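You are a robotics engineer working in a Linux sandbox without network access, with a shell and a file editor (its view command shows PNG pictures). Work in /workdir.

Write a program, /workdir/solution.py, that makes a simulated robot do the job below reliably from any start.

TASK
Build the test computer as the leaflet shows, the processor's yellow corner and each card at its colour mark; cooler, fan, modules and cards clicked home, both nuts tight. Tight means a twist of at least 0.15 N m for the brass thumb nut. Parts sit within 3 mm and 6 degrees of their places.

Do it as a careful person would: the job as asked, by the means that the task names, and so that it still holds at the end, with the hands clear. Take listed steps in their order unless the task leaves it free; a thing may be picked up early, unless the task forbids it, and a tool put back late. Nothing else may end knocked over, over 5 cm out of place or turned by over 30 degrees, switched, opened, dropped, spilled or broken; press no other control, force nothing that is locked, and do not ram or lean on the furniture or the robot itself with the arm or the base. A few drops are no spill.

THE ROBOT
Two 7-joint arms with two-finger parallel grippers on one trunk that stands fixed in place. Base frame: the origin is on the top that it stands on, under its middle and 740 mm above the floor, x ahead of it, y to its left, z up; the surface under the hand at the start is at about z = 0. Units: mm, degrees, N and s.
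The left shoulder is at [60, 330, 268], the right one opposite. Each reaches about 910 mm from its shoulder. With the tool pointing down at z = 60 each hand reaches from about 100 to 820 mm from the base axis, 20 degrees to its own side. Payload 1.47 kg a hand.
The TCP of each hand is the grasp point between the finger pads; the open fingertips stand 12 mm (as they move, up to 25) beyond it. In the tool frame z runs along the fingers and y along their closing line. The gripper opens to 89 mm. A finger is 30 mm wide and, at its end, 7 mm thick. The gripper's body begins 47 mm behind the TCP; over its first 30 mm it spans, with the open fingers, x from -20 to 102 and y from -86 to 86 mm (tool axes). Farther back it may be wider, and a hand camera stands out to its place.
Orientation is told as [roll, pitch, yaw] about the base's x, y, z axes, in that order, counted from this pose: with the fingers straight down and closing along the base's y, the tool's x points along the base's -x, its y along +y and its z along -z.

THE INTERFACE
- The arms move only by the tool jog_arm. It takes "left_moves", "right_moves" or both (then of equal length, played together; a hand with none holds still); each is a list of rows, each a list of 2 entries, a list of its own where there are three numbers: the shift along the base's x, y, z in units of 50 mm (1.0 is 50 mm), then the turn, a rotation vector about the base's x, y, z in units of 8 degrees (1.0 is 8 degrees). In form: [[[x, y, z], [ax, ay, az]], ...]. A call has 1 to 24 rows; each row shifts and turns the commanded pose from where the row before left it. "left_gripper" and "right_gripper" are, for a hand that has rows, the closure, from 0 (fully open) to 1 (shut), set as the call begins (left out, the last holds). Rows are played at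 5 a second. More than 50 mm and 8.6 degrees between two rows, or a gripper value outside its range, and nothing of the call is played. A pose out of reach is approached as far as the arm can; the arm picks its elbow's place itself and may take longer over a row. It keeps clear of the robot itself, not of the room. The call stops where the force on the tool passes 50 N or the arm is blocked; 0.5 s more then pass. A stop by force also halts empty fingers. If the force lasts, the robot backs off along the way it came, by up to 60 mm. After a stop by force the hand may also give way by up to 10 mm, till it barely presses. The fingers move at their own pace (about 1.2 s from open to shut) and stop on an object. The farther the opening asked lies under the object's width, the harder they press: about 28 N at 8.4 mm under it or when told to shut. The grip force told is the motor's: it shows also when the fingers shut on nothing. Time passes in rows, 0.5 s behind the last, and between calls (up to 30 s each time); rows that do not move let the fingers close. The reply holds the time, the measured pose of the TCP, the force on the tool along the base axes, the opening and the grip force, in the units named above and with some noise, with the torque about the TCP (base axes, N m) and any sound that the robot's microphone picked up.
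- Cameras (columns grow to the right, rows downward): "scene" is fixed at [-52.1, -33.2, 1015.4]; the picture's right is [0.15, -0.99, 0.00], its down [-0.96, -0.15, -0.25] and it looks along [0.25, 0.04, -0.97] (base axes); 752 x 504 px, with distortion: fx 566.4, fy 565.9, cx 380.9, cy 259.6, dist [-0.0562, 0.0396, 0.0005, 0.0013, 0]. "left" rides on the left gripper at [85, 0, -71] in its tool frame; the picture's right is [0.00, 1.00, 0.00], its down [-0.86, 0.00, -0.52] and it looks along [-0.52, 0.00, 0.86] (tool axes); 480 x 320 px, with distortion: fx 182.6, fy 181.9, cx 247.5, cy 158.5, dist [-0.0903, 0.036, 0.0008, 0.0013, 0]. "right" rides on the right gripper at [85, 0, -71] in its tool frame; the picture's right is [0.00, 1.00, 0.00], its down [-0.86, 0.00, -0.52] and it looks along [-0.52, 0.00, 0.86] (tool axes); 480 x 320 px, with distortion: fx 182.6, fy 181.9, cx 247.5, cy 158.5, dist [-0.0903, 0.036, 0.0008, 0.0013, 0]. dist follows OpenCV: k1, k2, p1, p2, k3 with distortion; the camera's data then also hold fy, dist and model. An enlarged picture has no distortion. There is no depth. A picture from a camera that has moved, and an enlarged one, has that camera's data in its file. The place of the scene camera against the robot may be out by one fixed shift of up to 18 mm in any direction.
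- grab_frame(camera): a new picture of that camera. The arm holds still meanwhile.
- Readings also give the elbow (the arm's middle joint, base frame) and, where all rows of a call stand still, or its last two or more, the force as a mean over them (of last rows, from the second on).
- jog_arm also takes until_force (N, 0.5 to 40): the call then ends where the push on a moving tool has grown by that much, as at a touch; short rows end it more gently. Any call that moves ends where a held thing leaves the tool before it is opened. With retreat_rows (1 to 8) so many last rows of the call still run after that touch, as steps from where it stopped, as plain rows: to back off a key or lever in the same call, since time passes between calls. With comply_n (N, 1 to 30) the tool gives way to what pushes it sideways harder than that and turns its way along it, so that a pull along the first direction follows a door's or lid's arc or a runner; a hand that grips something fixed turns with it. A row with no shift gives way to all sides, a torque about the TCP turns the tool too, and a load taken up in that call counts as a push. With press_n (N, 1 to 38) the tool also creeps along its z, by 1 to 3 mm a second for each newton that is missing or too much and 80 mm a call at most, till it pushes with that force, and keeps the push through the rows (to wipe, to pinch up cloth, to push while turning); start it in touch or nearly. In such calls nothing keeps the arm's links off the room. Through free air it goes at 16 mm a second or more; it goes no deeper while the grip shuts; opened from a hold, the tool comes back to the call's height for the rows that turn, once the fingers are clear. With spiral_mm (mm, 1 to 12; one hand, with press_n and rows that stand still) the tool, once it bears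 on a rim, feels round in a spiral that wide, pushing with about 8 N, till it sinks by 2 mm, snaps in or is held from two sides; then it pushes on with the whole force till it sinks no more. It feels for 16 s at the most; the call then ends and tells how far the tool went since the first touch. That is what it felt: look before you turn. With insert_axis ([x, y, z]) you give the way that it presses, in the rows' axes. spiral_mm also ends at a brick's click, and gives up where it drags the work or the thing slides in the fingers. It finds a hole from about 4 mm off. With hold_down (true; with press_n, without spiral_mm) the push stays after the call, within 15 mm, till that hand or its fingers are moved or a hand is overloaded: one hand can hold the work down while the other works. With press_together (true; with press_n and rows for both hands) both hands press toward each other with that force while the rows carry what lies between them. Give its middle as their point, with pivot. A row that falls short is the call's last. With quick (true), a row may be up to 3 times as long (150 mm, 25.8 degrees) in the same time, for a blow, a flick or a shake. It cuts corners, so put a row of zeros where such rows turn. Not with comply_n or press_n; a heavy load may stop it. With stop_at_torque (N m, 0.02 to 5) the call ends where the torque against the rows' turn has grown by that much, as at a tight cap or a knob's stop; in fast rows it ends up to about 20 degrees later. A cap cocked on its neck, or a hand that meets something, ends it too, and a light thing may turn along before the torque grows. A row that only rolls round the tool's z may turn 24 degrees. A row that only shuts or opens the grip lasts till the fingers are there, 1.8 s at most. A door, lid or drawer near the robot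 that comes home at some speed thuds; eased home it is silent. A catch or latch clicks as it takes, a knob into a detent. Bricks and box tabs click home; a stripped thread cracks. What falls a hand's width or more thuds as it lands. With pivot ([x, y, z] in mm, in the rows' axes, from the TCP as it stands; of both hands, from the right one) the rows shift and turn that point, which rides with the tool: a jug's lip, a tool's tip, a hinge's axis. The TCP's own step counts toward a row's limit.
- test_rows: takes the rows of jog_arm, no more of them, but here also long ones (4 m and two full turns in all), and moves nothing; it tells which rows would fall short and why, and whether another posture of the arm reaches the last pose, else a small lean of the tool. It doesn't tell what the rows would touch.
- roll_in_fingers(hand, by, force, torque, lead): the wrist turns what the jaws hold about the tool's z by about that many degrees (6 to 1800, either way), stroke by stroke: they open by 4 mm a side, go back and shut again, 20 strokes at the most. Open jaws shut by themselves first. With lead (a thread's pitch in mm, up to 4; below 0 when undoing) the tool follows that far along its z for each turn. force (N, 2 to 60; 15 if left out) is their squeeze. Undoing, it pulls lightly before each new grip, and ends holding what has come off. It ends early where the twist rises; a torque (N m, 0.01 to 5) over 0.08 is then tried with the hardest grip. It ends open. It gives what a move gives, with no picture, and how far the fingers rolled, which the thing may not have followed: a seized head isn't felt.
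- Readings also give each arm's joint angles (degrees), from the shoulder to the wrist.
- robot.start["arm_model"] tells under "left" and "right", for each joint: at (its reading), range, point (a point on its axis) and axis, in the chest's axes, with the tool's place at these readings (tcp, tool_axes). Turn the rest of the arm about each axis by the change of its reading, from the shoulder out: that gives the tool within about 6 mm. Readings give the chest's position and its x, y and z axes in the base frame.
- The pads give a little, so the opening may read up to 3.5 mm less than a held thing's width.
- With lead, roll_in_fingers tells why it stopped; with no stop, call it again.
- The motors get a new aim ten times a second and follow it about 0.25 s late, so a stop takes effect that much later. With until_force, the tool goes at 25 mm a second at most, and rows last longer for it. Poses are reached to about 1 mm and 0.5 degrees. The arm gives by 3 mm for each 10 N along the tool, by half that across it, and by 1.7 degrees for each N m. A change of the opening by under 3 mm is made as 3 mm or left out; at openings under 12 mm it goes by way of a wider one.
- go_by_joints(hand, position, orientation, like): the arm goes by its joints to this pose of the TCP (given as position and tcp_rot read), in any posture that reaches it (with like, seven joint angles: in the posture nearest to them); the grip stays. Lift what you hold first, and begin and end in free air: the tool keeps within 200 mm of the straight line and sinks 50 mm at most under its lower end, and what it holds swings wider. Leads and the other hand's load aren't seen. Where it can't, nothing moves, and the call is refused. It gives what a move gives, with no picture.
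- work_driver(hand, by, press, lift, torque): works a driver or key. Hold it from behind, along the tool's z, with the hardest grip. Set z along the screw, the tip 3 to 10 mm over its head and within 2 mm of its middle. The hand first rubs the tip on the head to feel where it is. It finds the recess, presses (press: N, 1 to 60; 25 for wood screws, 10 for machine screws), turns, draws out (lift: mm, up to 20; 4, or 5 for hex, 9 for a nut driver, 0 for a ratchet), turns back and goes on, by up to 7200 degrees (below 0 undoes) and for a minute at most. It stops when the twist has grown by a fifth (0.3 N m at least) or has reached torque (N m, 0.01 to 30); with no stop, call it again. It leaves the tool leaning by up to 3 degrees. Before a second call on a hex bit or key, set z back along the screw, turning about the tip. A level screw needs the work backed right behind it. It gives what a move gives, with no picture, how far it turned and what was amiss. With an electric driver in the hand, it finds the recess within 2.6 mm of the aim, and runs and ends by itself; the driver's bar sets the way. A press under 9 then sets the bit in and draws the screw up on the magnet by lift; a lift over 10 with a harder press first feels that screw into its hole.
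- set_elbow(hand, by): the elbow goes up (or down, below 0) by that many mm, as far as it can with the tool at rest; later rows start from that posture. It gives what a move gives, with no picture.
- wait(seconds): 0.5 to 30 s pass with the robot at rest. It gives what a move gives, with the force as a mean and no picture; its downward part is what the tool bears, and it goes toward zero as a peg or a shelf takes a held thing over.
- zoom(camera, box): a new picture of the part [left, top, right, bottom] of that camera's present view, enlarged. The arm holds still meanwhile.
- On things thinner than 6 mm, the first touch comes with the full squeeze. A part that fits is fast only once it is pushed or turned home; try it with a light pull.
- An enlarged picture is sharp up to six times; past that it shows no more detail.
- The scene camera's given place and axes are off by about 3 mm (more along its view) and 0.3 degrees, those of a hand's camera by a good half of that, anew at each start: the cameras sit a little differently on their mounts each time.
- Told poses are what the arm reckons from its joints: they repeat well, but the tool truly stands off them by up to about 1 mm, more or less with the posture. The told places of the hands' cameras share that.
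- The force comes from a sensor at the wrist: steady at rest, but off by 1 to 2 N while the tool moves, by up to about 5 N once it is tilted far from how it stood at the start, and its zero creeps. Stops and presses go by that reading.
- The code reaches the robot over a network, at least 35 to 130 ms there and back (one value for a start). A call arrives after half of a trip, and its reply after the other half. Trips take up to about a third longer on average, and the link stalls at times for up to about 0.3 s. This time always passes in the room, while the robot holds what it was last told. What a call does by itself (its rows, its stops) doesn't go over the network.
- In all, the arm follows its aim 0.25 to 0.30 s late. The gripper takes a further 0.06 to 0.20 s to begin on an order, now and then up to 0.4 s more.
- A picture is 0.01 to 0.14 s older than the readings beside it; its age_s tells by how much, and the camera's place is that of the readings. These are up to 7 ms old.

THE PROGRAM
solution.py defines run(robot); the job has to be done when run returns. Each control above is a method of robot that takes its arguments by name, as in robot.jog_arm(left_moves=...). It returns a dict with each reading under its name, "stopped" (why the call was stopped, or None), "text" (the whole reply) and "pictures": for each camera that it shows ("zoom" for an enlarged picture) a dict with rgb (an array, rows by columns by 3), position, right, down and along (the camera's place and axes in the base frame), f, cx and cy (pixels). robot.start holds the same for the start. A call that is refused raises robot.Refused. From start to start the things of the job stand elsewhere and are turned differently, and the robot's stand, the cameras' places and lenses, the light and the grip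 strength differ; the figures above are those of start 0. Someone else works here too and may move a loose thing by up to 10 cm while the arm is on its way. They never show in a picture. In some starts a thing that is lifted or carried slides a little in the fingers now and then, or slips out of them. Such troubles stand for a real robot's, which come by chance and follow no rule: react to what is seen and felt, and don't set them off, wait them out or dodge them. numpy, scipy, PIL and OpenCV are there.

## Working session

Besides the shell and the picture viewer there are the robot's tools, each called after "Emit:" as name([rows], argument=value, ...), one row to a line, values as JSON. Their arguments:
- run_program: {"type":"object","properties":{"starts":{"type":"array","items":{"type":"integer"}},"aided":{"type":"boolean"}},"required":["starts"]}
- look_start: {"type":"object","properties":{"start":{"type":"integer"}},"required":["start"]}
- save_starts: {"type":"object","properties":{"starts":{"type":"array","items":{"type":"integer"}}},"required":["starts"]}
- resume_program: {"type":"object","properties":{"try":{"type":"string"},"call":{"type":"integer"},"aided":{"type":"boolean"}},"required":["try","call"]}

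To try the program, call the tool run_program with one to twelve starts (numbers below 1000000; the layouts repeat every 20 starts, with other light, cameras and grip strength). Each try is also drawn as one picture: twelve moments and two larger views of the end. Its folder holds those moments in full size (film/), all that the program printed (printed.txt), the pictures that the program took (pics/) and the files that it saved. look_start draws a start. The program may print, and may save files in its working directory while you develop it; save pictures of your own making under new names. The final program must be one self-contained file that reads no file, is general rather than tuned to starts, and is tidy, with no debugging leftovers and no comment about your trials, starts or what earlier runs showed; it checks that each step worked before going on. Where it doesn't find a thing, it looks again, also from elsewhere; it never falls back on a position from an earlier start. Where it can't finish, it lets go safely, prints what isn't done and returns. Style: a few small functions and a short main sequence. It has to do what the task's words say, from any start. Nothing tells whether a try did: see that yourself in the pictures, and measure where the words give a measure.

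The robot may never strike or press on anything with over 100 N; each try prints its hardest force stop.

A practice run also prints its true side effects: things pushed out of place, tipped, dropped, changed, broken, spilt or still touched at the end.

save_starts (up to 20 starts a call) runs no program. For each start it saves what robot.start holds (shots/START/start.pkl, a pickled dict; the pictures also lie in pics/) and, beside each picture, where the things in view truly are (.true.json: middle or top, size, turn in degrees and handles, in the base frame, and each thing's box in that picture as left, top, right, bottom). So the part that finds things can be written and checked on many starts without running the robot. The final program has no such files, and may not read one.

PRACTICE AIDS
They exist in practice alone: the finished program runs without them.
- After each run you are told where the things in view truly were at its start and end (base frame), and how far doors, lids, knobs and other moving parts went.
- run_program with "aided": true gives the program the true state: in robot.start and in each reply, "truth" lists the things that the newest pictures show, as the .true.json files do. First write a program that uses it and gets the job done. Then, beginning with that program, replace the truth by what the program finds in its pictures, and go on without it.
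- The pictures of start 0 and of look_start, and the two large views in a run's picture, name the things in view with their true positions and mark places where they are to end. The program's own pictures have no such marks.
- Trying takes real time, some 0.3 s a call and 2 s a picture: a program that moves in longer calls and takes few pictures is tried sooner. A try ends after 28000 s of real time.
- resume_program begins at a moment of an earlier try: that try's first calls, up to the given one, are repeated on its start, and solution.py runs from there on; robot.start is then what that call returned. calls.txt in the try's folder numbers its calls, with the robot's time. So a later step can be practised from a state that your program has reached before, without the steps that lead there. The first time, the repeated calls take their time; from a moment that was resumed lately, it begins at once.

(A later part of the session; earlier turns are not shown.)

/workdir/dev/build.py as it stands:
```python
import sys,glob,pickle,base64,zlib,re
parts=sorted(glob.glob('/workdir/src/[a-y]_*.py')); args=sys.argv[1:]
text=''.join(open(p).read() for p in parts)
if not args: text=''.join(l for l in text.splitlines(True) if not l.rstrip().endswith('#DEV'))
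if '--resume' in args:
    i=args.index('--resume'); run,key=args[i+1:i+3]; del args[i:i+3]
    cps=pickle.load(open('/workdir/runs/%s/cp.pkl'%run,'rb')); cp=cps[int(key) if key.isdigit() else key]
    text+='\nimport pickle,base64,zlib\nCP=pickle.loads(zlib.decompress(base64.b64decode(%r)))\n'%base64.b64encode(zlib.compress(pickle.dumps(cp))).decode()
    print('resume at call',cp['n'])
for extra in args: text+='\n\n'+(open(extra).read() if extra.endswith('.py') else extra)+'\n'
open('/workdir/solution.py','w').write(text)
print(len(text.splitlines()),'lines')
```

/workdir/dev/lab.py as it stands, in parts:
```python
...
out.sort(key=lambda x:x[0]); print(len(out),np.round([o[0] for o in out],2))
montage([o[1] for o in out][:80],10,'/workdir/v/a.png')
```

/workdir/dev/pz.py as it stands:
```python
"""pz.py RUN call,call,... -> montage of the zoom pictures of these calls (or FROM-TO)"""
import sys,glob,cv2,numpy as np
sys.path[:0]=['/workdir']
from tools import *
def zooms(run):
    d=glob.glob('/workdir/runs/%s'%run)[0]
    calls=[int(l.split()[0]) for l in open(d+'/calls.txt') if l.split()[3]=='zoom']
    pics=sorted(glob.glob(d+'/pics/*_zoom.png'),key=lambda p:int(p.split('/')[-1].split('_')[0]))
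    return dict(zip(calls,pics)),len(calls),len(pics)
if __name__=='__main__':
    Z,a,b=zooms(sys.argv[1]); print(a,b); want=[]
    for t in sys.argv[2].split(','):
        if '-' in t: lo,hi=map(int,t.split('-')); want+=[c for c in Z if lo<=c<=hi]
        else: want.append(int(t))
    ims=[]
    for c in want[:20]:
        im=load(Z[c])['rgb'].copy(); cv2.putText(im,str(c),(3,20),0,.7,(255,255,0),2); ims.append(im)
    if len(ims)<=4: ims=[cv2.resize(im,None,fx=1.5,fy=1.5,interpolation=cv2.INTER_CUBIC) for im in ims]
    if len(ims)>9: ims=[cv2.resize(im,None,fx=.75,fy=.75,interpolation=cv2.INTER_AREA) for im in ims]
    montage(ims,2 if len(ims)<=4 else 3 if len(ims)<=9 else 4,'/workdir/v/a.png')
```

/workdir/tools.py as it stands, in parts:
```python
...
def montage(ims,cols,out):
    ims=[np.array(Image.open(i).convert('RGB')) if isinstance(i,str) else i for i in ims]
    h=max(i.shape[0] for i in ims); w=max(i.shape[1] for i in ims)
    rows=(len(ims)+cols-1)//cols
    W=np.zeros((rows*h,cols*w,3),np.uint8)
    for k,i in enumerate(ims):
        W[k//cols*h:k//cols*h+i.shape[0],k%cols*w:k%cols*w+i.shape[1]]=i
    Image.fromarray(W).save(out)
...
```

Emit:
resume_program(try="062_start267", call=378, aided=true)

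```text
start 267: the program crashed; ended at 983 s after 0 calls; force stops 0; side effects: none; picture: runs/064_start267/film.png
truly, at the start (base frame, mm): test computer chassis middle [199.0, 128.0, 59.0], turned -179.0 degrees; processor middle [281.0, -102.0, 22.0], turned -87.0 degrees; clamp bar middle [244.0, 320.0, 23.0], turned -4.0 degrees; processor cooler middle [354.0, -113.0, 35.0], turned -87.0 degrees; cooler fan middle [285.0, -174.0, 20.0], turned -87.0 degrees; regulator module middle [356.0, -223.0, 33.0], turned -87.0 degrees; memory module middle [227.0, -129.0, 28.0], turned -87.0 degrees; memory module middle [195.0, -131.0, 28.0], turned -87.0 degrees; video card middle [255.0, 457.0, 52.0], turned -94.0 degrees; sound card middle [251.0, 412.0, 52.0], turned -94.0 degrees; modem card middle [248.0, 367.0, 52.0], turned -94.0 degrees; brass thumb nut middle [210.0, -237.0, 18.0], turned 93.0 degrees; brass thumb nut middle [274.0, -247.0, 18.0], turned 36.0 degrees; computer leaflet middle [566.0, 136.0, 133.0], turned -87.0 degrees; chip holder middle [294.0, -161.0, 14.0], turned -87.0 degrees; card holder middle [252.0, 390.0, 14.0], turned -94.0 degrees
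truly, at the end (base frame, mm): test computer chassis middle [199.0, 128.0, 59.0], turned -179.0 degrees; processor middle [143.0, 102.0, 26.0], turned -179.0 degrees; clamp bar middle [244.0, 320.0, 23.0], turned -4.0 degrees; processor cooler middle [143.0, 102.0, 42.0], turned -179.0 degrees; cooler fan middle [380.0, -360.0, 6.0], turned 60.0 degrees; regulator module middle [356.0, -223.0, 33.0], turned -87.0 degrees; memory module middle [227.0, -129.0, 28.0], turned -87.0 degrees; memory module middle [195.0, -131.0, 28.0], turned -87.0 degrees; video card middle [255.0, 457.0, 52.0], turned -94.0 degrees; sound card middle [251.0, 412.0, 52.0], turned -94.0 degrees; modem card middle [248.0, 367.0, 52.0], turned -94.0 degrees; brass thumb nut middle [210.0, -237.0, 18.0], turned 93.0 degrees; brass thumb nut middle [274.0, -247.0, 18.0], turned 36.0 degrees
Traceback (most recent call last):
  File "solution.py", line 2027, in run
    room = Room(robot)
  File "solution.py", line 1059, in __init__
    self.arms = [Arm(robot, side, self) for side in ('right', 'left')]
                 ~~~^^^^^^^^^^^^^^^^^^^
  File "solution.py", line 692, in __init__
    self.aim, self.lens = self.pose, robot.start['pictures'][side]
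                                     ~~~~~~~~~~~~~~~~~~~~~~~^^^^^^
KeyError: 'right'
```

```bash
cd /workdir && python3 dev/build.py --resume 062_start267 s378 dev/log.py dev/x7.py LAST=2 PATIENCE=4 && grep -c "^CP" solution.py
```

```text
resume at call 378
2170 lines
1
```

Emit:
resume_program(try="062_start267", call=378, aided=true)

```text
start 267: the program ran to its end; ended at 1259 s after 139 calls; force stops 0; side effects: none; picture: runs/065_start267/film.png
truly, at the start (base frame, mm): test computer chassis middle [199.0, 128.0, 59.0], turned -179.0 degrees; processor middle [281.0, -102.0, 22.0], turned -87.0 degrees; clamp bar middle [244.0, 320.0, 23.0], turned -4.0 degrees; processor cooler middle [354.0, -113.0, 35.0], turned -87.0 degrees; cooler fan middle [285.0, -174.0, 20.0], turned -87.0 degrees; regulator module middle [356.0, -223.0, 33.0], turned -87.0 degrees; memory module middle [227.0, -129.0, 28.0], turned -87.0 degrees; memory module middle [195.0, -131.0, 28.0], turned -87.0 degrees; video card middle [255.0, 457.0, 52.0], turned -94.0 degrees; sound card middle [251.0, 412.0, 52.0], turned -94.0 degrees; modem card middle [248.0, 367.0, 52.0], turned -94.0 degrees; brass thumb nut middle [210.0, -237.0, 18.0], turned 93.0 degrees; brass thumb nut middle [274.0, -247.0, 18.0], turned 36.0 degrees; computer leaflet middle [566.0, 136.0, 133.0], turned -87.0 degrees; chip holder middle [294.0, -161.0, 14.0], turned -87.0 degrees; card holder middle [252.0, 390.0, 14.0], turned -94.0 degrees
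truly, at the end (base frame, mm): test computer chassis middle [199.0, 128.0, 59.0], turned -179.0 degrees; clamp bar middle [244.0, 320.0, 23.0], turned -4.0 degrees; processor cooler middle [143.0, 102.0, 42.0], turned -179.0 degrees; cooler fan middle [143.0, 102.0, 65.0], turned 91.0 degrees; regulator module middle [356.0, -223.0, 33.0], turned -87.0 degrees; memory module middle [227.0, -129.0, 28.0], turned -87.0 degrees; memory module middle [195.0, -131.0, 28.0], turned -87.0 degrees; video card middle [255.0, 457.0, 52.0], turned -94.0 degrees; sound card middle [251.0, 412.0, 52.0], turned -94.0 degrees; modem card middle [248.0, 367.0, 52.0], turned -94.0 degrees; brass thumb nut middle [210.0, -237.0, 18.0], turned 93.0 degrees; brass thumb nut middle [274.0, -247.0, 18.0], turned 36.0 degrees
142.9, 100.9, 83.2] r[-0.2, -0.4, -89.1] F[-0.2, -0.2, 0.3] g58.0/0  
  #508 1249s jog l  p[142.1, 100.8, 103.0] r[-0.2, -0.4, -89.1] F[-0.2, 0.0, 0.3] g58.0/0  
  #509 1250s jog l  p[141.4, 101.0, 167.4] r[-0.2, -0.4, -89.1] F[0.0, -0.1, 0.0] g58.0/0  
  #512 1254s jog l {'gripper': 0.24} p[141.3, 101.0, 167.3] r[-0.2, -0.4, -89.1] F[-0.1, -0.2, 0.1] g68.0/0  
  #513 1255s go_ r  p[345.3, -350.0, 499.8] r[0.2, 0.1, -180.0] F[-1.0, 0.3, 0.1] g88.8/0 [14, -27, -10, 96, -5, 111, 3] 
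  #514 1257s go_ l  p[202.9, 128.1, 395.5] r[5.5, -3.3, -150.2] F[-0.3, -0.2, 0.5] g68.0/0 [41, -47, 5, 128, 8, 94, 75] 
  #515 1259s go_ l  p[345.3, 350.2, 500.3] r[0.3, 0.0, -179.8] F[-0.2, -0.2, 0.4] g68.0/0 [55, -35, -30, 95, -19, 115, 21] 
RESULT built real 181 cpu 75 go_ 33/36 jog 62/54 zoo 36/13 wai 6/3                                                                                                                                                                                                                                                                                                                                                                                                                                                                                                                                                                                                                                                                                                                                                                                                                                                                                                                                                                                                                                                                                                                                                                                                                                                                                                                                                                                                                                                                                                                                                                                                                                                                                                                                                                     .
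```

```bash
cd /workdir && d=$(ls -d runs/* | tail -1); grep -v "^  #\|^  fit#" $d/printed.txt | cut -c1-120; grep heard $d/printed.txt | cut -c1-150
```

```text
== - start call 378
== 2 fan call 378
  rec#0 FAN 0.56 x2 [ 380. -360.    6.] tilt 1
  * pick right tilt 179.39 tool tilt 58.86 mid [-25.04  -0.     7.82]
  * lay [ 357.47 -373.01   29.26] tool tilt 30.0 part tilt 91.24 margin 17.39
  rec#3 FAN 0.45 x2 [ 400. -349.    7.] tilt 179
  * pick right tilt 179.48 tool tilt 32.28 mid [28.65 -0.   12.09]
  * lay [400.   198.38  24.34] tool tilt 70.0 part tilt 77.36 margin 18.96
  rec#6 FAN 0.81 x2 [402. 185.   5.] tilt 1
  * pick left tilt 0.0 tool tilt 0.0 mid [-0.    0.   18.32]
  * seat 23.1 90.0
  REFUSED go_by_joints it found no way there; nothing moved
fan: it found no way there; nothing moved
  REFUSED go_by_joints it found no way there; nothing moved
fan: it found no way there; nothing moved
  * surveyed s489 []
  * seat 22.94 90.0
  * touch 1.83
  * press 1 [-0.32  0.85 -0.03]
RESULT built real 181 cpu 75 go_ 33/36 jog 62/54 zoo 36/13 wai 6/3                                                      
  #505 1243s jog l  p[142.8, 100.9, 83.2] r[-0.1, -0.4, -89.1] F[0.4, 1.8, 20.2] g50.0/28  heard: snap
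```

```bash
cd /workdir && python3 dev/build.py && python3 -c "import solution; print('ok')" && grep -n "note(\|#DEV\|truth\|open(\|pickle\|print(" solution.py; cp solution.py v/sol_066.py; rm -rf v/src_066; cp -r src v/src_066
```

```text
2032 lines
ok
1643:        print(f'{part.name}: {trouble}')
2011:            print(f'{parts[0].name}: {trouble}')
2025:        print(f'While drawing back: {trouble}')
2032:    print('The computer is built.' if built else 'Not done: ' + ', '.join(p.name for p in room.parts if not p.done))
```

Emit:
run_program(starts=[300,301,302,303,304,305,306,307,308,309,310,311])

```text
start 300: the program ran to its end; ended at 1726 s after 817 calls; force stops 0; side effects: none; picture: runs/066_start300/film.png
truly, at the start (base frame, mm): test computer chassis middle [233.0, 53.0, 59.0], turned 180.0 degrees; processor middle [225.0, -195.0, 22.0], turned -90.0 degrees; clamp bar middle [264.0, 233.0, 23.0], turned -8.0 degrees; processor cooler middle [152.0, -102.0, 23.0], turned 177.0 degrees; cooler fan middle [266.0, -109.0, 6.0], turned 81.0 degrees; regulator module middle [293.0, -320.0, 33.0], turned -90.0 degrees; memory module middle [170.0, -220.0, 28.0], turned -90.0 degrees; memory module middle [138.0, -220.0, 28.0], turned -90.0 degrees; video card middle [283.0, 368.0, 52.0], turned -98.0 degrees; sound card middle [277.0, 324.0, 52.0], turned -98.0 degrees; modem card middle [271.0, 279.0, 52.0], turned -98.0 degrees; brass thumb nut middle [262.0, -365.0, 10.0], turned 131.0 degrees; brass thumb nut middle [203.0, -327.0, 18.0], turned 90.0 degrees; computer leaflet middle [520.0, 29.0, 133.0], turned -90.0 degrees; chip holder middle [235.0, -255.0, 14.0], turned -90.0 degrees; card holder middle [276.0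, 302.0, 14.0], turned -98.0 degrees
truly, at the end (base frame, mm): test computer chassis middle [233.0, 52.0, 59.0], turned 180.0 degrees; clamp bar middle [279.0, -39.0, 102.0], turned -180.0 degrees; processor cooler middle [177.0, 27.0, 42.0], turned 0.0 degrees; cooler fan middle [177.0, 27.0, 65.0], turned -90.0 degrees; regulator module middle [115.0, 27.0, 39.0], turned 180.0 degrees; memory module middle [163.0, 114.0, 32.0], turned 180.0 degrees; memory module middle [163.0, 138.0, 32.0], turned 180.0 degrees; video card middle [321.0, 25.0, 59.0], turned 180.0 degrees; sound card middle [281.0, 25.0, 59.0], turned 180.0 degrees; modem card middle [240.0, 25.0, 59.0], turned 180.0 degrees; brass thumb nut middle [208.0, -39.0, 113.0], turned -178.0 degrees; brass thumb nut middle [352.0, -39.0, 113.0], turned 55.0 degrees
nut: it does not sit right
The computer is built.

start 301: the program ran to its end; ended at 1897 s after 965 calls; force stops 0; side effects: none; picture: runs/066_start301/film.png
truly, at the start (base frame, mm): test computer chassis middle [226.0, 115.0, 59.0], turned 2.0 degrees; processor middle [275.0, -145.0, 22.0], turned -90.0 degrees; clamp bar middle [241.0, 287.0, 23.0], turned -11.0 degrees; processor cooler middle [347.0, -160.0, 35.0], turned -90.0 degrees; cooler fan middle [266.0, -64.0, 6.0], turned -158.0 degrees; regulator module middle [343.0, -270.0, 33.0], turned -90.0 degrees; memory module middle [220.0, -170.0, 28.0], turned -90.0 degrees; memory module middle [188.0, -170.0, 28.0], turned -90.0 degrees; video card middle [267.0, 422.0, 52.0], turned -101.0 degrees; sound card middle [259.0, 377.0, 52.0], turned -101.0 degrees; modem card middle [250.0, 333.0, 52.0], turned -101.0 degrees; brass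 thumb nut middle [302.0, -312.0, 10.0], turned 16.0 degrees; brass thumb nut middle [253.0, -277.0, 18.0], turned 90.0 degrees; computer leaflet middle [566.0, 62.0, 133.0], turned -87.0 degrees; chip holder middle [285.0, -205.0, 14.0], turned -90.0 degrees; card holder middle [257.0, 355.0, 14.0], turned -101.0 degrees
truly, at the end (base frame, mm): test computer chassis middle [225.0, 115.0, 59.0], turned 3.0 degrees; processor middle [279.0, 143.0, 26.0], turned 3.0 degrees; clamp bar middle [173.0, 204.0, 102.0], turned 3.0 degrees; processor cooler middle [279.0, 143.0, 42.0], turned 3.0 degrees; cooler fan middle [279.0, 143.0, 65.0], turned 3.0 degrees; regulator module middle [341.0, 146.0, 39.0], turned 3.0 degrees; memory module middle [297.0, 57.0, 32.0], turned 3.0 degrees; memory module middle [299.0, 33.0, 33.0], turned 3.0 degrees; video card middle [135.0, 139.0, 59.0], turned 3.0 degrees; sound card middle [175.0, 140.0, 59.0], turned 3.0 degrees; modem card middle [216.0, 142.0, 59.0], turned 3.0 degrees; brass thumb nut middle [101.0, 201.0, 113.0], turned 15.0 degrees; brass thumb nut middle [245.0, 207.0, 113.0], turned 162.0 degrees
fan: the left arm was stopped on its way
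nut: the right hand was held up
nut: it found no way there; nothing moved
nut: it found no way there; nothing moved
nut: it found no way there; nothing moved
nut: it found no way there; nothing moved
The computer is built.

start 302: the program ran to its end; ended at 1678 s after 972 calls; force stops 0; side effects: none; picture: runs/066_start302/film.png
truly, at the start (base frame, mm): test computer chassis middle [333.0, 66.0, 59.0], turned -179.0 degrees; processor middle [324.0, -219.0, 22.0], turned -91.0 degrees; clamp bar middle [347.0, 232.0, 23.0], turned -10.0 degrees; processor cooler middle [312.0, -102.0, 23.0], turned -22.0 degrees; cooler fan middle [323.0, -291.0, 20.0], turned -91.0 degrees; regulator module middle [390.0, -345.0, 33.0], turned -91.0 degrees; memory module middle [268.0, -243.0, 28.0], turned -91.0 degrees; memory module middle [236.0, -243.0, 28.0], turned -91.0 degrees; video card middle [371.0, 366.0, 52.0], turned -100.0 degrees; sound card middle [363.0, 322.0, 52.0], turned -100.0 degrees; modem card middle [355.0, 278.0, 52.0], turned -100.0 degrees; brass thumb nut middle [244.0, -350.0, 18.0], turned 89.0 degrees; brass thumb nut middle [300.0, -351.0, 18.0], turned 89.0 degrees; card holder middle [362.0, 300.0, 14.0], turned -100.0 degrees; chip holder middle [333.0, -279.0, 14.0], turned -91.0 degrees; computer leaflet middle [629.0, -109.0, 133.0], turned -88.0 degrees
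truly, at the end (base frame, mm): test computer chassis middle [332.0, 66.0, 59.0], turned 180.0 degrees; processor middle [276.0, 41.0, 26.0], turned 180.0 degrees; clamp bar middle [379.0, -24.0, 102.0], turned -180.0 degrees; processor cooler middle [276.0, 41.0, 42.0], turned -180.0 degrees; cooler fan middle [276.0, 41.0, 65.0], turned 180.0 degrees; regulator module middle [214.0, 41.0, 40.0], turned 180.0 degrees; memory module middle [262.0, 128.0, 32.0], turned 0.0 degrees; memory module middle [262.0, 152.0, 33.0], turned 180.0 degrees; video card middle [421.0, 39.0, 59.0], turned 180.0 degrees; sound card middle [380.0, 39.0, 59.0], turned 180.0 degrees; modem card middle [339.0, 39.0, 59.0], turned 180.0 degrees; brass thumb nut middle [308.0, -24.0, 113.0], turned -146.0 degrees; brass thumb nut middle [452.0, -24.0, 113.0], turned -160.0 degrees
fan: it is not where it was
fan: it is not seen in the fingers
fan: it is not seen in the fingers
fan: it is not seen in the fingers
fan: it is not seen in the fingers
fan: it is not seen in the fingers
fan: it is not seen in the fingers
fan: it is not seen in the fingers
memory module: the left hand met something
The computer is built.

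start 303: the program ran to its end; ended at 1798 s after 927 calls; force stops 0; side effects: none; picture: runs/066_start303/film.png
truly, at the start (base frame, mm): test computer chassis middle [267.0, 17.0, 59.0], turned 156.0 degrees; processor middle [333.0, -198.0, 22.0], turned -87.0 degrees; clamp bar middle [325.0, 250.0, 23.0], turned -22.0 degrees; processor cooler middle [406.0, -210.0, 35.0], turned -87.0 degrees; cooler fan middle [336.0, -270.0, 20.0], turned -87.0 degrees; regulator module middle [407.0, -320.0, 33.0], turned -87.0 degrees; memory module middle [279.0, -226.0, 28.0], turned -87.0 degrees; memory module middle [247.0, -227.0, 28.0], turned -87.0 degrees; video card middle [375.0, 377.0, 52.0], turned -112.0 degrees; sound card middle [359.0, 335.0, 52.0], turned -112.0 degrees; modem card middle [342.0, 293.0, 52.0], turned -112.0 degrees; brass thumb nut middle [363.0, -362.0, 10.0], turned -175.0 degrees; brass thumb nut middle [296.0, -333.0, 18.0], turned -97.0 degrees; computer leaflet middle [610.0, 14.0, 133.0], turned -88.0 degrees; chip holder middle [346.0, -258.0, 14.0], turned -87.0 degrees; card holder middle [353.0, 314.0, 14.0], turned -112.0 degrees
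truly, at the end (base frame, mm): test computer chassis middle [266.0, 17.0, 59.0], turned 156.0 degrees; processor middle [205.0, 16.0, 26.0], turned 156.0 degrees; clamp bar middle [274.0, -85.0, 102.0], turned -23.0 degrees; processor cooler middle [205.0, 16.0, 42.0], turned 157.0 degrees; cooler fan middle [205.0, 16.0, 65.0], turned 157.0 degrees; regulator module middle [148.0, 41.0, 39.0], turned 156.0 degrees; memory module middle [227.0, 102.0, 32.0], turned 156.0 degrees; memory module middle [236.0, 124.0, 33.0], turned -24.0 degrees; video card middle [337.0, -43.0, 59.0], turned 156.0 degrees; sound card middle [300.0, -27.0, 59.0], turned 156.0 degrees; modem card middle [262.0, -11.0, 59.0], turned 156.0 degrees; brass thumb nut middle [340.0, -114.0, 113.0], turned -80.0 degrees; brass thumb nut middle [208.0, -56.0, 113.0], turned 85.0 degrees
cooler: the right arm was stopped on its way
clamp bar: it slipped out
The computer is built.

start 304: the program ran to its end; ended at 1596 s after 779 calls; force stops 0; side effects: none; picture: runs/066_start304/film.png
truly, at the start (base frame, mm): test computer chassis middle [232.0, 54.0, 59.0], turned -171.0 degrees; processor middle [319.0, -198.0, 22.0], turned -90.0 degrees; clamp bar middle [367.0, 224.0, 23.0], turned 2.0 degrees; processor cooler middle [400.0, -144.0, 28.0], turned -78.0 degrees; cooler fan middle [320.0, -270.0, 20.0], turned -90.0 degrees; regulator module middle [388.0, -323.0, 33.0], turned -90.0 degrees; memory module middle [264.0, -223.0, 28.0], turned -90.0 degrees; memory module middle [232.0, -223.0, 28.0], turned -90.0 degrees; video card middle [363.0, 361.0, 52.0], turned -88.0 degrees; sound card middle [365.0, 316.0, 52.0], turned -88.0 degrees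; modem card middle [366.0, 271.0, 52.0], turned -88.0 degrees; brass thumb nut middle [206.0, -325.0, 11.0], turned -93.0 degrees; brass thumb nut middle [298.0, -330.0, 18.0], turned 90.0 degrees; chip holder middle [330.0, -258.0, 14.0], turned -90.0 degrees; computer leaflet middle [627.0, 48.0, 133.0], turned -88.0 degrees; card holder middle [368.0, 294.0, 14.0], turned -88.0 degrees
truly, at the end (base frame, mm): test computer chassis middle [232.0, 54.0, 59.0], turned -171.0 degrees; processor middle [181.0, 20.0, 26.0], turned -171.0 degrees; clamp bar middle [294.0, -28.0, 102.0], turned -171.0 degrees; processor cooler middle [181.0, 20.0, 42.0], turned -171.0 degrees; cooler fan middle [181.0, 20.0, 65.0], turned -171.0 degrees; regulator module middle [120.0, 10.0, 39.0], turned -171.0 degrees; memory module middle [153.0, 104.0, 32.0], turned -171.0 degrees; memory module middle [149.0, 128.0, 32.0], turned -171.0 degrees; video card middle [324.0, 42.0, 59.0], turned -171.0 degrees; sound card middle [284.0, 35.0, 59.0], turned -171.0 degrees; modem card middle [244.0, 29.0, 59.0], turned -171.0 degrees; brass thumb nut middle [223.0, -39.0, 113.0], turned 95.0 degrees; brass thumb nut middle [365.0, -16.0, 113.0], turned 120.0 degrees
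The computer is built.

start 305: the program ran to its end; ended at 1555 s after 731 calls; force stops 0; side effects: none; picture: runs/066_start305/film.png
truly, at the start (base frame, mm): test computer chassis middle [292.0, 73.0, 59.0], turned -88.0 degrees; processor middle [275.0, -145.0, 22.0], turned -90.0 degrees; clamp bar middle [313.0, 280.0, 23.0], turned -1.0 degrees; processor cooler middle [347.0, -160.0, 35.0], turned -90.0 degrees; cooler fan middle [275.0, -217.0, 20.0], turned -90.0 degrees; regulator module middle [343.0, -270.0, 33.0], turned -90.0 degrees; memory module middle [220.0, -170.0, 28.0], turned -90.0 degrees; memory module middle [188.0, -170.0, 28.0], turned -90.0 degrees; video card middle [315.0, 416.0, 52.0], turned -91.0 degrees; sound card middle [314.0, 371.0, 52.0], turned -91.0 degrees; modem card middle [314.0, 326.0, 52.0], turned -91.0 degrees; brass thumb nut middle [253.0, -277.0, 18.0], turned 90.0 degrees; computer leaflet middle [572.0, 146.0, 133.0], turned -90.0 degrees; chip holder middle [285.0, -205.0, 14.0], turned -90.0 degrees; card holder middle [317.0, 350.0, 14.0], turned -91.0 degrees
truly, at the end (base frame, mm): test computer chassis middle [289.0, 72.0, 59.0], turned -88.0 degrees; processor middle [316.0, 17.0, 26.0], turned -88.0 degrees; clamp bar middle [378.0, 122.0, 102.0], turned -88.0 degrees; processor cooler middle [316.0, 17.0, 42.0], turned -88.0 degrees; cooler fan middle [316.0, 17.0, 65.0], turned -88.0 degrees; regulator module middle [318.0, -45.0, 39.0], turned -88.0 degrees; memory module middle [229.0, 0.0, 33.0], turned -88.0 degrees; memory module middle [205.0, 0.0, 33.0], turned -88.0 degrees; video card middle [313.0, 162.0, 59.0], turned -88.0 degrees; sound card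 middle [314.0, 122.0, 59.0], turned -88.0 degrees; modem card middle [316.0, 81.0, 59.0], turned -88.0 degrees; brass thumb nut middle [380.0, 51.0, 113.0], turned -93.0 degrees; brass thumb nut middle [376.0, 195.0, 113.0], turned 2.0 degrees
The computer is built.

start 306: the program ran to its end; ended at 1460 s after 733 calls; force stops 1, the hardest at 50 N; side effects: none; picture: runs/066_start306/film.png
truly, at the start (base frame, mm): test computer chassis middle [206.0, 74.0, 59.0], turned -89.0 degrees; processor middle [279.0, -158.0, 22.0], turned -92.0 degrees; clamp bar middle [313.0, 276.0, 23.0], turned -3.0 degrees; processor cooler middle [350.0, -176.0, 35.0], turned -92.0 degrees; cooler fan middle [276.0, -230.0, 20.0], turned -92.0 degrees; regulator module middle [342.0, -286.0, 33.0], turned -92.0 degrees; memory module middle [222.0, -181.0, 28.0], turned -92.0 degrees; memory module middle [190.0, -180.0, 28.0], turned -92.0 degrees; video card middle [322.0, 413.0, 52.0], turned -93.0 degrees; sound card middle [319.0, 368.0, 52.0], turned -93.0 degrees; modem card middle [317.0, 323.0, 52.0], turned -93.0 degrees; brass thumb nut middle [196.0, -287.0, 18.0], turned 88.0 degrees; brass thumb nut middle [252.0, -289.0, 18.0], turned 88.0 degrees; computer leaflet middle [572.0, 55.0, 133.0], turned -93.0 degrees; chip holder middle [286.0, -218.0, 14.0], turned -92.0 degrees; card holder middle [321.0, 346.0, 14.0], turned -93.0 degrees
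truly, at the end (base frame, mm): test computer chassis middle [206.0, 74.0, 59.0], turned -89.0 degrees; processor middle [232.0, 19.0, 26.0], turned -88.0 degrees; clamp bar middle [296.0, 124.0, 102.0], turned -88.0 degrees; processor cooler middle [232.0, 19.0, 42.0], turned -89.0 degrees; cooler fan middle [232.0, 19.0, 65.0], turned -89.0 degrees; regulator module middle [234.0, -43.0, 39.0], turned -89.0 degrees; memory module middle [146.0, 2.0, 32.0], turned -89.0 degrees; memory module middle [122.0, 2.0, 32.0], turned -89.0 degrees; video card middle [231.0, 164.0, 60.0], turned -89.0 degrees; sound card middle [231.0, 123.0, 59.0], turned -89.0 degrees; modem card middle [232.0, 83.0, 59.0], turned -89.0 degrees; brass thumb nut middle [297.0, 53.0, 113.0], turned 84.0 degrees; brass thumb nut middle [293.0, 197.0, 113.0], turned -109.0 degrees
The computer is built.

start 307: the program ran to its end; ended at 1491 s after 725 calls; force stops 0; side effects: none; picture: runs/066_start307/film.png
truly, at the start (base frame, mm): test computer chassis middle [199.0, 128.0, 59.0], turned -179.0 degrees; processor middle [281.0, -102.0, 22.0], turned -87.0 degrees; clamp bar middle [244.0, 320.0, 23.0], turned -4.0 degrees; processor cooler middle [354.0, -113.0, 35.0], turned -87.0 degrees; cooler fan middle [285.0, -174.0, 20.0], turned -87.0 degrees; regulator module middle [356.0, -223.0, 33.0], turned -87.0 degrees; memory module middle [227.0, -129.0, 28.0], turned -87.0 degrees; memory module middle [195.0, -131.0, 28.0], turned -87.0 degrees; video card middle [255.0, 457.0, 52.0], turned -94.0 degrees; sound card middle [251.0, 412.0, 52.0], turned -94.0 degrees; modem card middle [248.0, 367.0, 52.0], turned -94.0 degrees; brass thumb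 nut middle [210.0, -237.0, 18.0], turned 93.0 degrees; brass thumb nut middle [274.0, -247.0, 18.0], turned 36.0 degrees; computer leaflet middle [566.0, 136.0, 133.0], turned -87.0 degrees; chip holder middle [294.0, -161.0, 14.0], turned -87.0 degrees; card holder middle [252.0, 390.0, 14.0], turned -94.0 degrees
truly, at the end (base frame, mm): test computer chassis middle [199.0, 128.0, 59.0], turned -179.0 degrees; clamp bar middle [248.0, 38.0, 102.0], turned -179.0 degrees; processor cooler middle [144.0, 102.0, 42.0], turned -179.0 degrees; cooler fan middle [144.0, 102.0, 65.0], turned -179.0 degrees; regulator module middle [82.0, 100.0, 39.0], turned -179.0 degrees; memory module middle [128.0, 189.0, 32.0], turned -179.0 degrees; memory module middle [127.0, 213.0, 33.0], turned -179.0 degrees; video card middle [288.0, 103.0, 59.0], turned -179.0 degrees; sound card middle [248.0, 103.0, 59.0], turned -179.0 degrees; modem card middle [207.0, 101.0, 60.0], turned -179.0 degrees; brass thumb nut middle [177.0, 37.0, 113.0], turned -38.0 degrees; brass thumb nut middle [321.0, 41.0, 113.0], turned 123.0 degrees
The computer is built.

start 308: the program ran to its end; ended at 1556 s after 775 calls; force stops 0; side effects: none; picture: runs/066_start308/film.png
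truly, at the start (base frame, mm): test computer chassis middle [194.0, 29.0, 59.0], turned -87.0 degrees; processor middle [232.0, -196.0, 22.0], turned -90.0 degrees; clamp bar middle [222.0, 221.0, 23.0], turned -2.0 degrees; processor cooler middle [304.0, -211.0, 35.0], turned -90.0 degrees; cooler fan middle [233.0, -268.0, 20.0], turned -90.0 degrees; regulator module middle [301.0, -321.0, 33.0], turned -90.0 degrees; memory module middle [177.0, -222.0, 28.0], turned -90.0 degrees; memory module middle [145.0, -222.0, 28.0], turned -90.0 degrees; video card middle [228.0, 358.0, 52.0], turned -92.0 degrees; sound card middle [226.0, 313.0, 52.0], turned -92.0 degrees; modem card middle [224.0, 268.0, 52.0], turned -92.0 degrees; brass thumb nut middle [320.0, -360.0, 11.0], turned 11.0 degrees; brass thumb nut middle [233.0, -336.0, 18.0], turned 127.0 degrees; computer leaflet middle [518.0, 34.0, 133.0], turned -89.0 degrees; chip holder middle [242.0, -256.0, 14.0], turned -90.0 degrees; card holder middle [228.0, 291.0, 14.0], turned -92.0 degrees
truly, at the end (base frame, mm): test computer chassis middle [193.0, 29.0, 59.0], turned -87.0 degrees; clamp bar middle [282.0, 80.0, 102.0], turned -88.0 degrees; processor cooler middle [220.0, -26.0, 42.0], turned -87.0 degrees; cooler fan middle [220.0, -26.0, 65.0], turned -87.0 degrees; regulator module middle [224.0, -88.0, 39.0], turned -87.0 degrees; memory module middle [134.0, -43.0, 32.0], turned -87.0 degrees; memory module middle [110.0, -44.0, 32.0], turned 93.0 degrees; video card middle [216.0, 119.0, 60.0], turned -87.0 degrees; sound card middle [217.0, 78.0, 59.0], turned -87.0 degrees; modem card middle [219.0, 38.0, 59.0], turned -87.0 degrees; brass thumb nut middle [278.0, 153.0, 113.0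], turned 30.0 degrees; brass thumb nut middle [284.0, 9.0, 113.0], turned 129.0 degrees
nut: the right hand met something
The computer is built.

start 309: the program ran to its end; ended at 1530 s after 769 calls; force stops 0; side effects: none; picture: runs/066_start309/film.png
truly, at the start (base frame, mm): test computer chassis middle [241.0, -71.0, 59.0], turned 91.0 degrees; processor middle [332.0, -297.0, 22.0], turned -98.0 degrees; clamp bar middle [374.0, 134.0, 23.0], turned 7.0 degrees; processor cooler middle [401.0, -322.0, 35.0], turned -98.0 degrees; cooler fan middle [322.0, -369.0, 20.0], turned -98.0 degrees; regulator module middle [382.0, -431.0, 33.0], turned -98.0 degrees; memory module middle [274.0, -314.0, 28.0], turned -98.0 degrees; memory module middle [242.0, -310.0, 28.0], turned -98.0 degrees; video card middle [359.0, 270.0, 52.0], turned -83.0 degrees; sound card middle [364.0, 225.0, 52.0], turned -83.0 degrees; modem card middle [369.0, 180.0, 52.0], turned -83.0 degrees; brass thumb nut middle [421.0, -395.0, 18.0], turned 3.0 degrees; brass thumb nut middle [292.0, -425.0, 18.0], turned 82.0 degrees; computer leaflet middle [613.0, -119.0, 133.0], turned -85.0 degrees; chip holder middle [334.0, -358.0, 14.0], turned -98.0 degrees; card holder middle [369.0, 204.0, 14.0], turned -83.0 degrees
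truly, at the end (base frame, mm): test computer chassis middle [241.0, -71.0, 59.0], turned 91.0 degrees; processor middle [215.0, -15.0, 26.0], turned 91.0 degrees; clamp bar middle [151.0, -120.0, 102.0], turned 91.0 degrees; processor cooler middle [215.0, -15.0, 42.0], turned -89.0 degrees; cooler fan middle [215.0, -15.0, 65.0], turned 91.0 degrees; regulator module middle [214.0, 47.0, 39.0], turned 91.0 degrees; memory module middle [302.0, 0.0, 33.0], turned -89.0 degrees; memory module middle [326.0, 1.0, 32.0], turned 91.0 degrees; video card middle [216.0, -160.0, 59.0], turned 91.0 degrees; sound card middle [216.0, -119.0, 59.0], turned 91.0 degrees; modem card middle [215.0, -79.0, 59.0], turned 91.0 degrees; brass thumb nut middle [153.0, -192.0, 113.0], turned -145.0 degrees; brass thumb nut middle [151.0, -48.0, 113.0], turned 118.0 degrees
The computer is built.

start 310: the program ran to its end; ended at 2060 s after 997 calls; force stops 0; side effects: none; picture: runs/066_start310/film.png
truly, at the start (base frame, mm): test computer chassis middle [301.0, 25.0, 59.0], turned 167.0 degrees; processor middle [331.0, -190.0, 22.0], turned -94.0 degrees; clamp bar middle [354.0, 239.0, 23.0], turned -14.0 degrees; processor cooler middle [401.0, -211.0, 35.0], turned -94.0 degrees; cooler fan middle [325.0, -262.0, 20.0], turned -94.0 degrees; regulator module middle [389.0, -320.0, 33.0], turned -94.0 degrees; memory module middle [274.0, -211.0, 28.0], turned -94.0 degrees; memory module middle [242.0, -208.0, 28.0], turned -94.0 degrees; video card middle [386.0, 372.0, 52.0], turned -104.0 degrees; sound card middle [376.0, 329.0, 52.0], turned -104.0 degrees; modem card middle [365.0, 285.0, 52.0], turned -104.0 degrees; brass thumb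 nut middle [251.0, -372.0, 8.0], turned 72.0 degrees; computer leaflet middle [617.0, 22.0, 133.0], turned -93.0 degrees; chip holder middle [336.0, -251.0, 14.0], turned -94.0 degrees; card holder middle [373.0, 307.0, 14.0], turned -104.0 degrees
truly, at the end (base frame, mm): test computer chassis middle [301.0, 25.0, 59.0], turned 167.0 degrees; processor middle [241.0, 14.0, 26.0], turned 167.0 degrees; clamp bar middle [326.0, -75.0, 102.0], turned -13.0 degrees; processor cooler middle [240.0, 14.0, 42.0], turned 167.0 degrees; cooler fan middle [240.0, 14.0, 65.0], turned 167.0 degrees; regulator module middle [180.0, 27.0, 39.0], turned 167.0 degrees; memory module middle [247.0, 101.0, 33.0], turned 167.0 degrees; memory module middle [253.0, 125.0, 32.0], turned -13.0 degrees; video card middle [381.0, -22.0, 59.0], turned 167.0 degrees; sound card middle [341.0, -13.0, 59.0], turned 167.0 degrees; modem card middle [302.0, -3.0, 59.0], turned 167.0 degrees; brass thumb nut middle [397.0, -91.0, 113.0], turned 108.0 degrees; brass thumb nut middle [256.0, -58.0, 113.0], turned 176.0 degrees
clamp bar: the left hand met something
nut: it slipped out
nut: the left arm was stopped on its way
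The computer is built.

start 311: the program ran to its end; ended at 1527 s after 727 calls; force stops 0; side effects: none; picture: runs/066_start311/film.png
truly, at the start (base frame, mm): test computer chassis middle [343.0, 6.0, 59.0], turned -95.0 degrees; processor middle [325.0, -195.0, 22.0], turned -90.0 degrees; clamp bar middle [330.0, 242.0, 23.0], turned 13.0 degrees; processor cooler middle [397.0, -210.0, 35.0], turned -90.0 degrees; cooler fan middle [325.0, -267.0, 20.0], turned -90.0 degrees; regulator module middle [393.0, -320.0, 33.0], turned -90.0 degrees; memory module middle [270.0, -220.0, 28.0], turned -90.0 degrees; memory module middle [238.0, -220.0, 28.0], turned -90.0 degrees; video card middle [300.0, 376.0, 52.0], turned -77.0 degrees; sound card middle [310.0, 332.0, 52.0], turned -77.0 degrees; modem card middle [320.0, 288.0, 52.0], turned -77.0 degrees; brass thumb nut middle [254.0, -364.0, 11.0], turned 179.0 degrees; brass thumb nut middle [303.0, -327.0, 18.0], turned 90.0 degrees; computer leaflet middle [618.0, 2.0, 133.0], turned -85.0 degrees; chip holder middle [335.0, -255.0, 14.0], turned -90.0 degrees; card holder middle [317.0, 311.0, 14.0], turned -77.0 degrees
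truly, at the end (base frame, mm): test computer chassis middle [343.0, 6.0, 59.0], turned -95.0 degrees; processor middle [363.0, -52.0, 26.0], turned -95.0 degrees; clamp bar middle [438.0, 46.0, 102.0], turned -95.0 degrees; processor cooler middle [363.0, -52.0, 42.0], turned -95.0 degrees; cooler fan middle [363.0, -52.0, 65.0], turned -95.0 degrees; regulator module middle [358.0, -113.0, 39.0], turned -95.0 degrees; memory module middle [275.0, -58.0, 32.0], turned -95.0 degrees; memory module middle [251.0, -56.0, 33.0], turned -95.0 degrees; video card middle [377.0, 92.0, 59.0], turned -95.0 degrees; sound card middle [374.0, 52.0, 59.0], turned -95.0 degrees; modem card middle [370.0, 11.0, 59.0], turned -95.0 degrees; brass thumb nut middle [443.0, 118.0, 113.0], turned -121.0 degrees; brass thumb nut middle [431.0, -25.0, 113.0], turned 57.0 degrees
The computer is built.
```

```bash
cd /workdir && ls runs/066_start300 runs/066_start300/film && python3 - <<'EOF'
import cv2,numpy as np,glob,sys
sys.path[:0]=['/workdir']
from tools import montage
ims=[]
for s in range(300,312):
    im=cv2.imread(f'runs/066_start{s}/film.png')[:,:,::-1]
    print(im.shape,end=' ')
    f=sorted(glob.glob(f'runs/066_start{s}/film/*.png'))[-1]
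    im=cv2.imread(f)[:,:,::-1]; print(im.shape)
    h,w=im.shape[:2]; c=im[int(h*.25):int(h*.75),int(w*.28):int(w*.68)]
    c=cv2.resize(c,(480,400),interpolation=cv2.INTER_CUBIC).copy(); cv2.putText(c,str(s),(3,20),0,.7,(255,255,0),2); ims.append(c)
montage(ims,4,'/workdir/v/a.png')
EOF
```

```text
runs/066_start300:
calls.txt
film
film.png
pics
printed.txt
solution.py

runs/066_start300/film:
00_0s.png
01_56s.png
02_123s.png
03_201s.png
04_295s.png
05_416s.png
06_573s.png
07_787s.png
08_1030s.png
09_1278s.png
10_1502s.png
11_1726s.png
(1000, 1280, 3) (400, 640, 3)
(1000, 1280, 3) (400, 640, 3)
(1000, 1280, 3) (400, 640, 3)
(1000, 1280, 3) (400, 640, 3)
(1000, 1280, 3) (400, 640, 3)
(1000, 1280, 3) (400, 640, 3)
(1000, 1280, 3) (400, 640, 3)
(1000, 1280, 3) (400, 640, 3)
(1000, 1280, 3) (400, 640, 3)
(1000, 1280, 3) (400, 640, 3)
(1000, 1280, 3) (400, 640, 3)
(1000, 1280, 3) (400, 640, 3)
```

View /workdir/v/a.png

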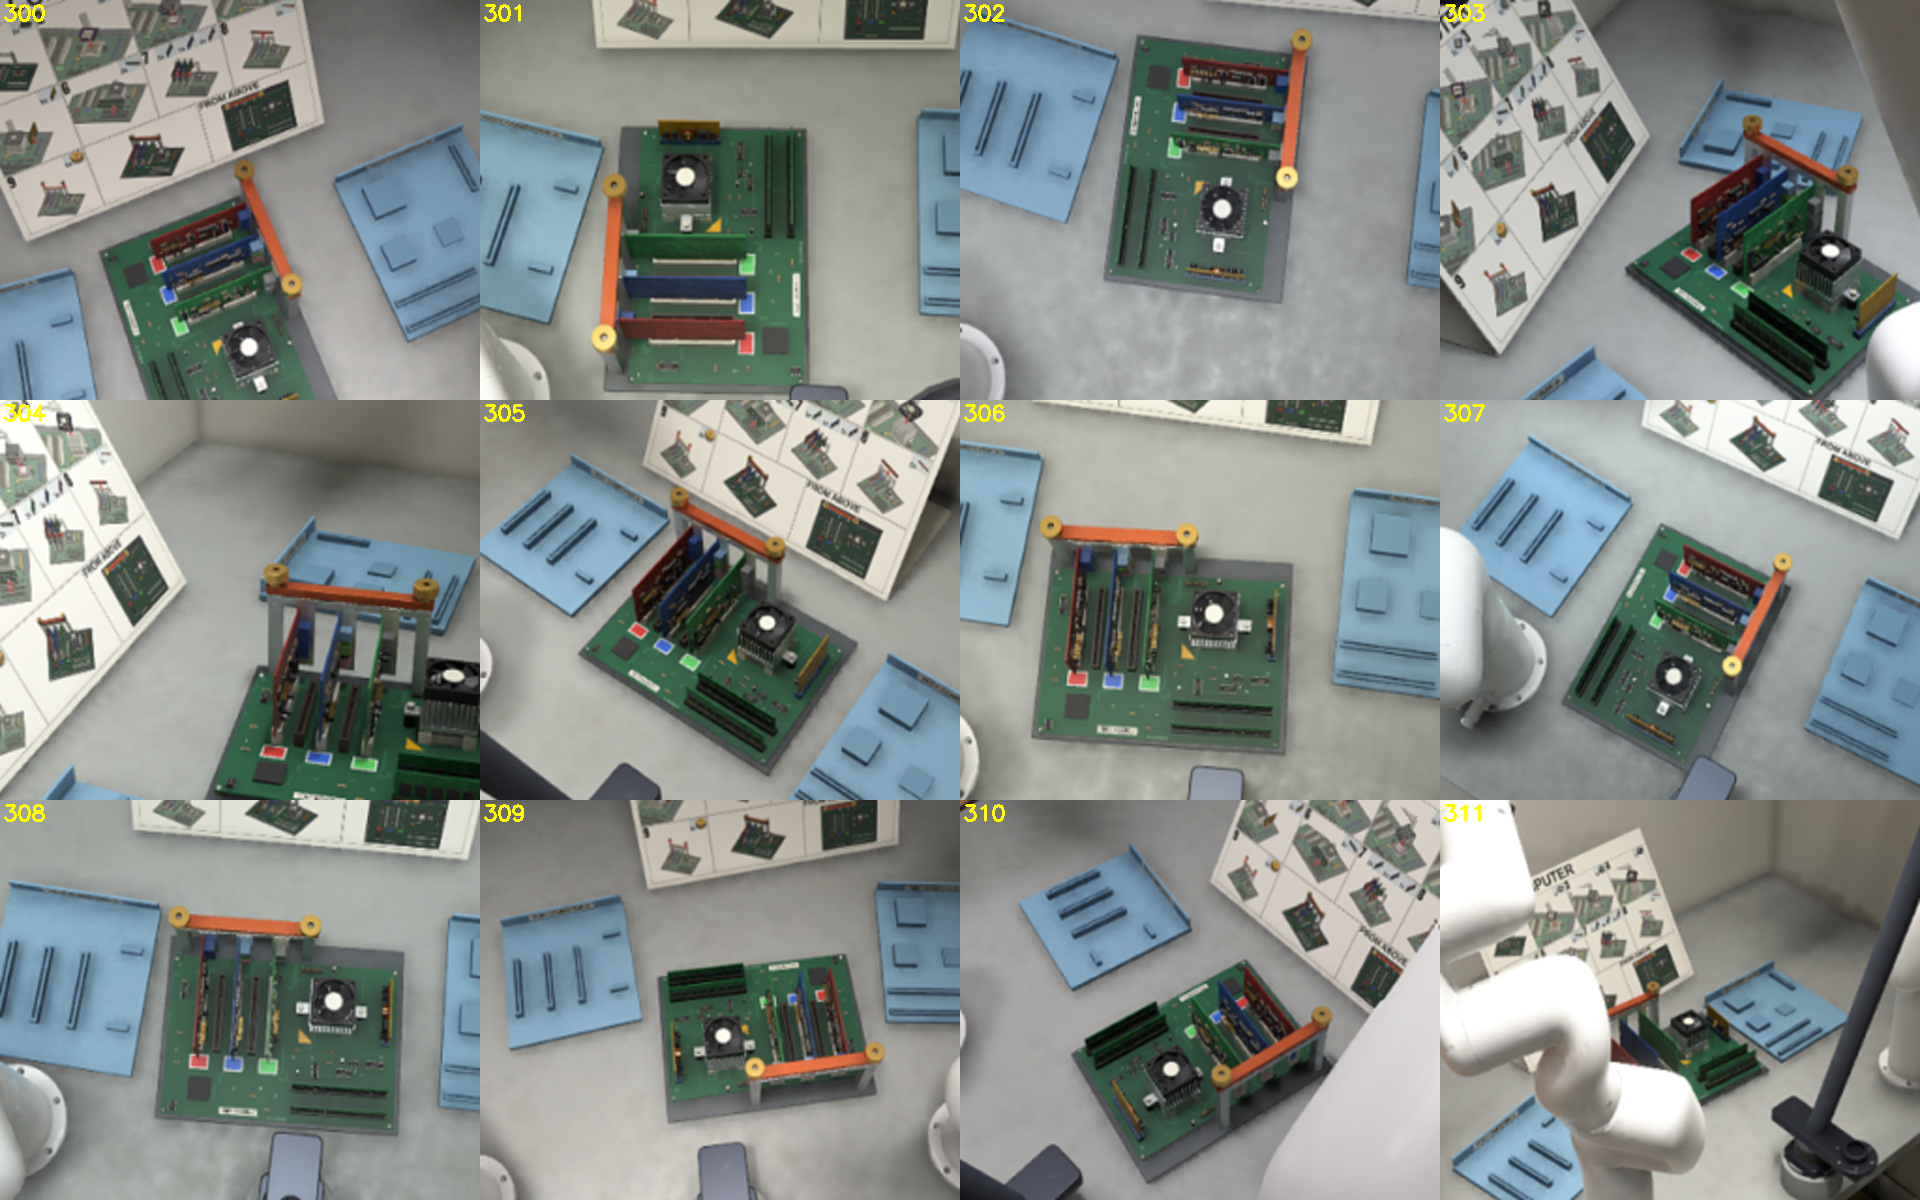

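```bash
cd /workdir && export PYTHONPATH=$PYTHONPATH:dev && awk '{printf "%s%s ", $1, substr($4,1,1)}' runs/066_start302/calls.txt | cut -c400-2300
```

```text
2j 103j 104j 105j 106j 107j 108j 109g 110g 111z 112z 113g 114g 115j 116z 117j 118z 119w 120j 121j 122j 123w 124g 125g 126g 127z 128z 129z 130z 131z 132z 133z 134z 135z 136z 137z 138z 139z 140z 141z 142z 143z 144g 145g 146j 147j 148z 149j 150z 151g 152g 153z 154z 155g 156g 157j 158z 159j 160z 161j 162j 163j 164j 165j 166j 167g 168g 169j 170z 171j 172z 173z 174w 175w 176g 177g 178g 179z 180z 181z 182z 183z 184z 185z 186z 187z 188z 189z 190z 191z 192z 193g 194g 195j 196z 197j 198z 199z 200w 201w 202g 203g 204g 205z 206z 207z 208z 209z 210z 211z 212z 213z 214z 215z 216z 217z 218z 219g 220g 221j 222z 223j 224z 225z 226w 227w 228g 229g 230g 231z 232z 233z 234z 235z 236z 237z 238z 239z 240z 241z 242z 243z 244z 245g 246g 247j 248z 249j 250z 251z 252w 253w 254g 255g 256g 257z 258z 259z 260z 261z 262z 263z 264z 265z 266z 267z 268z 269z 270z 271g 272g 273j 274z 275j 276z 277z 278w 279w 280g 281g 282g 283z 284z 285z 286z 287z 288z 289z 290z 291z 292z 293z 294z 295z 296z 297g 298g 299j 300z 301j 302z 303z 304w 305w 306g 307g 308g 309z 310z 311z 312z 313z 314z 315z 316z 317z 318z 319z 320z 321z 322z 323g 324g 325j 326z 327j 328z 329z 330w 331w 332g 333g 334g 335z 336z 337z 338z 339z 340z 341z 342z 343z 344z 345z 346z 347z 348z 349g 350g 351j 352z 353j 354z 355z 356j 357j 358z 359j 360j 361j 362j 363j 364j 365j 366j 367j 368j 369j 370j 371j 372j 373j 374j 375j 376j 377j 378g 379g 380z 381z 382g 383g 384j 385z 386j 387z 388j 389j 390j 391j 392j 393j 394j 395j 396j 397g 398g 399z 400g 401j 402z 403j 404z 405j 406j 407z 408j 409j 410j 411j 412j 413j 414j 415j 416j 417j 418j 419g 420g 421z 422z 423g 424g 425j 426z 427j 428z 429j 430j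 431w 432j 433w 434j 435j 436j 437g 438g 439g 440z 441z 442z 443z 444z 445z 446z 447z 448z 449z 450z 451z 452z 453z 454z 455g 456g 457j 458z 459j 460z 461j 462j 463j 464j 465j 466j 467g 468z 469g 470g 471j 472z 473j 474z 475j 476j 477z 478j 479j 480j 481j 482
```

```bash
cd /workdir && export PYTHONPATH=$PYTHONPATH:dev && python3 dev/pz.py 066_start302 116,118,150,160,173,199,329,355,358
```

```text
306 306
```

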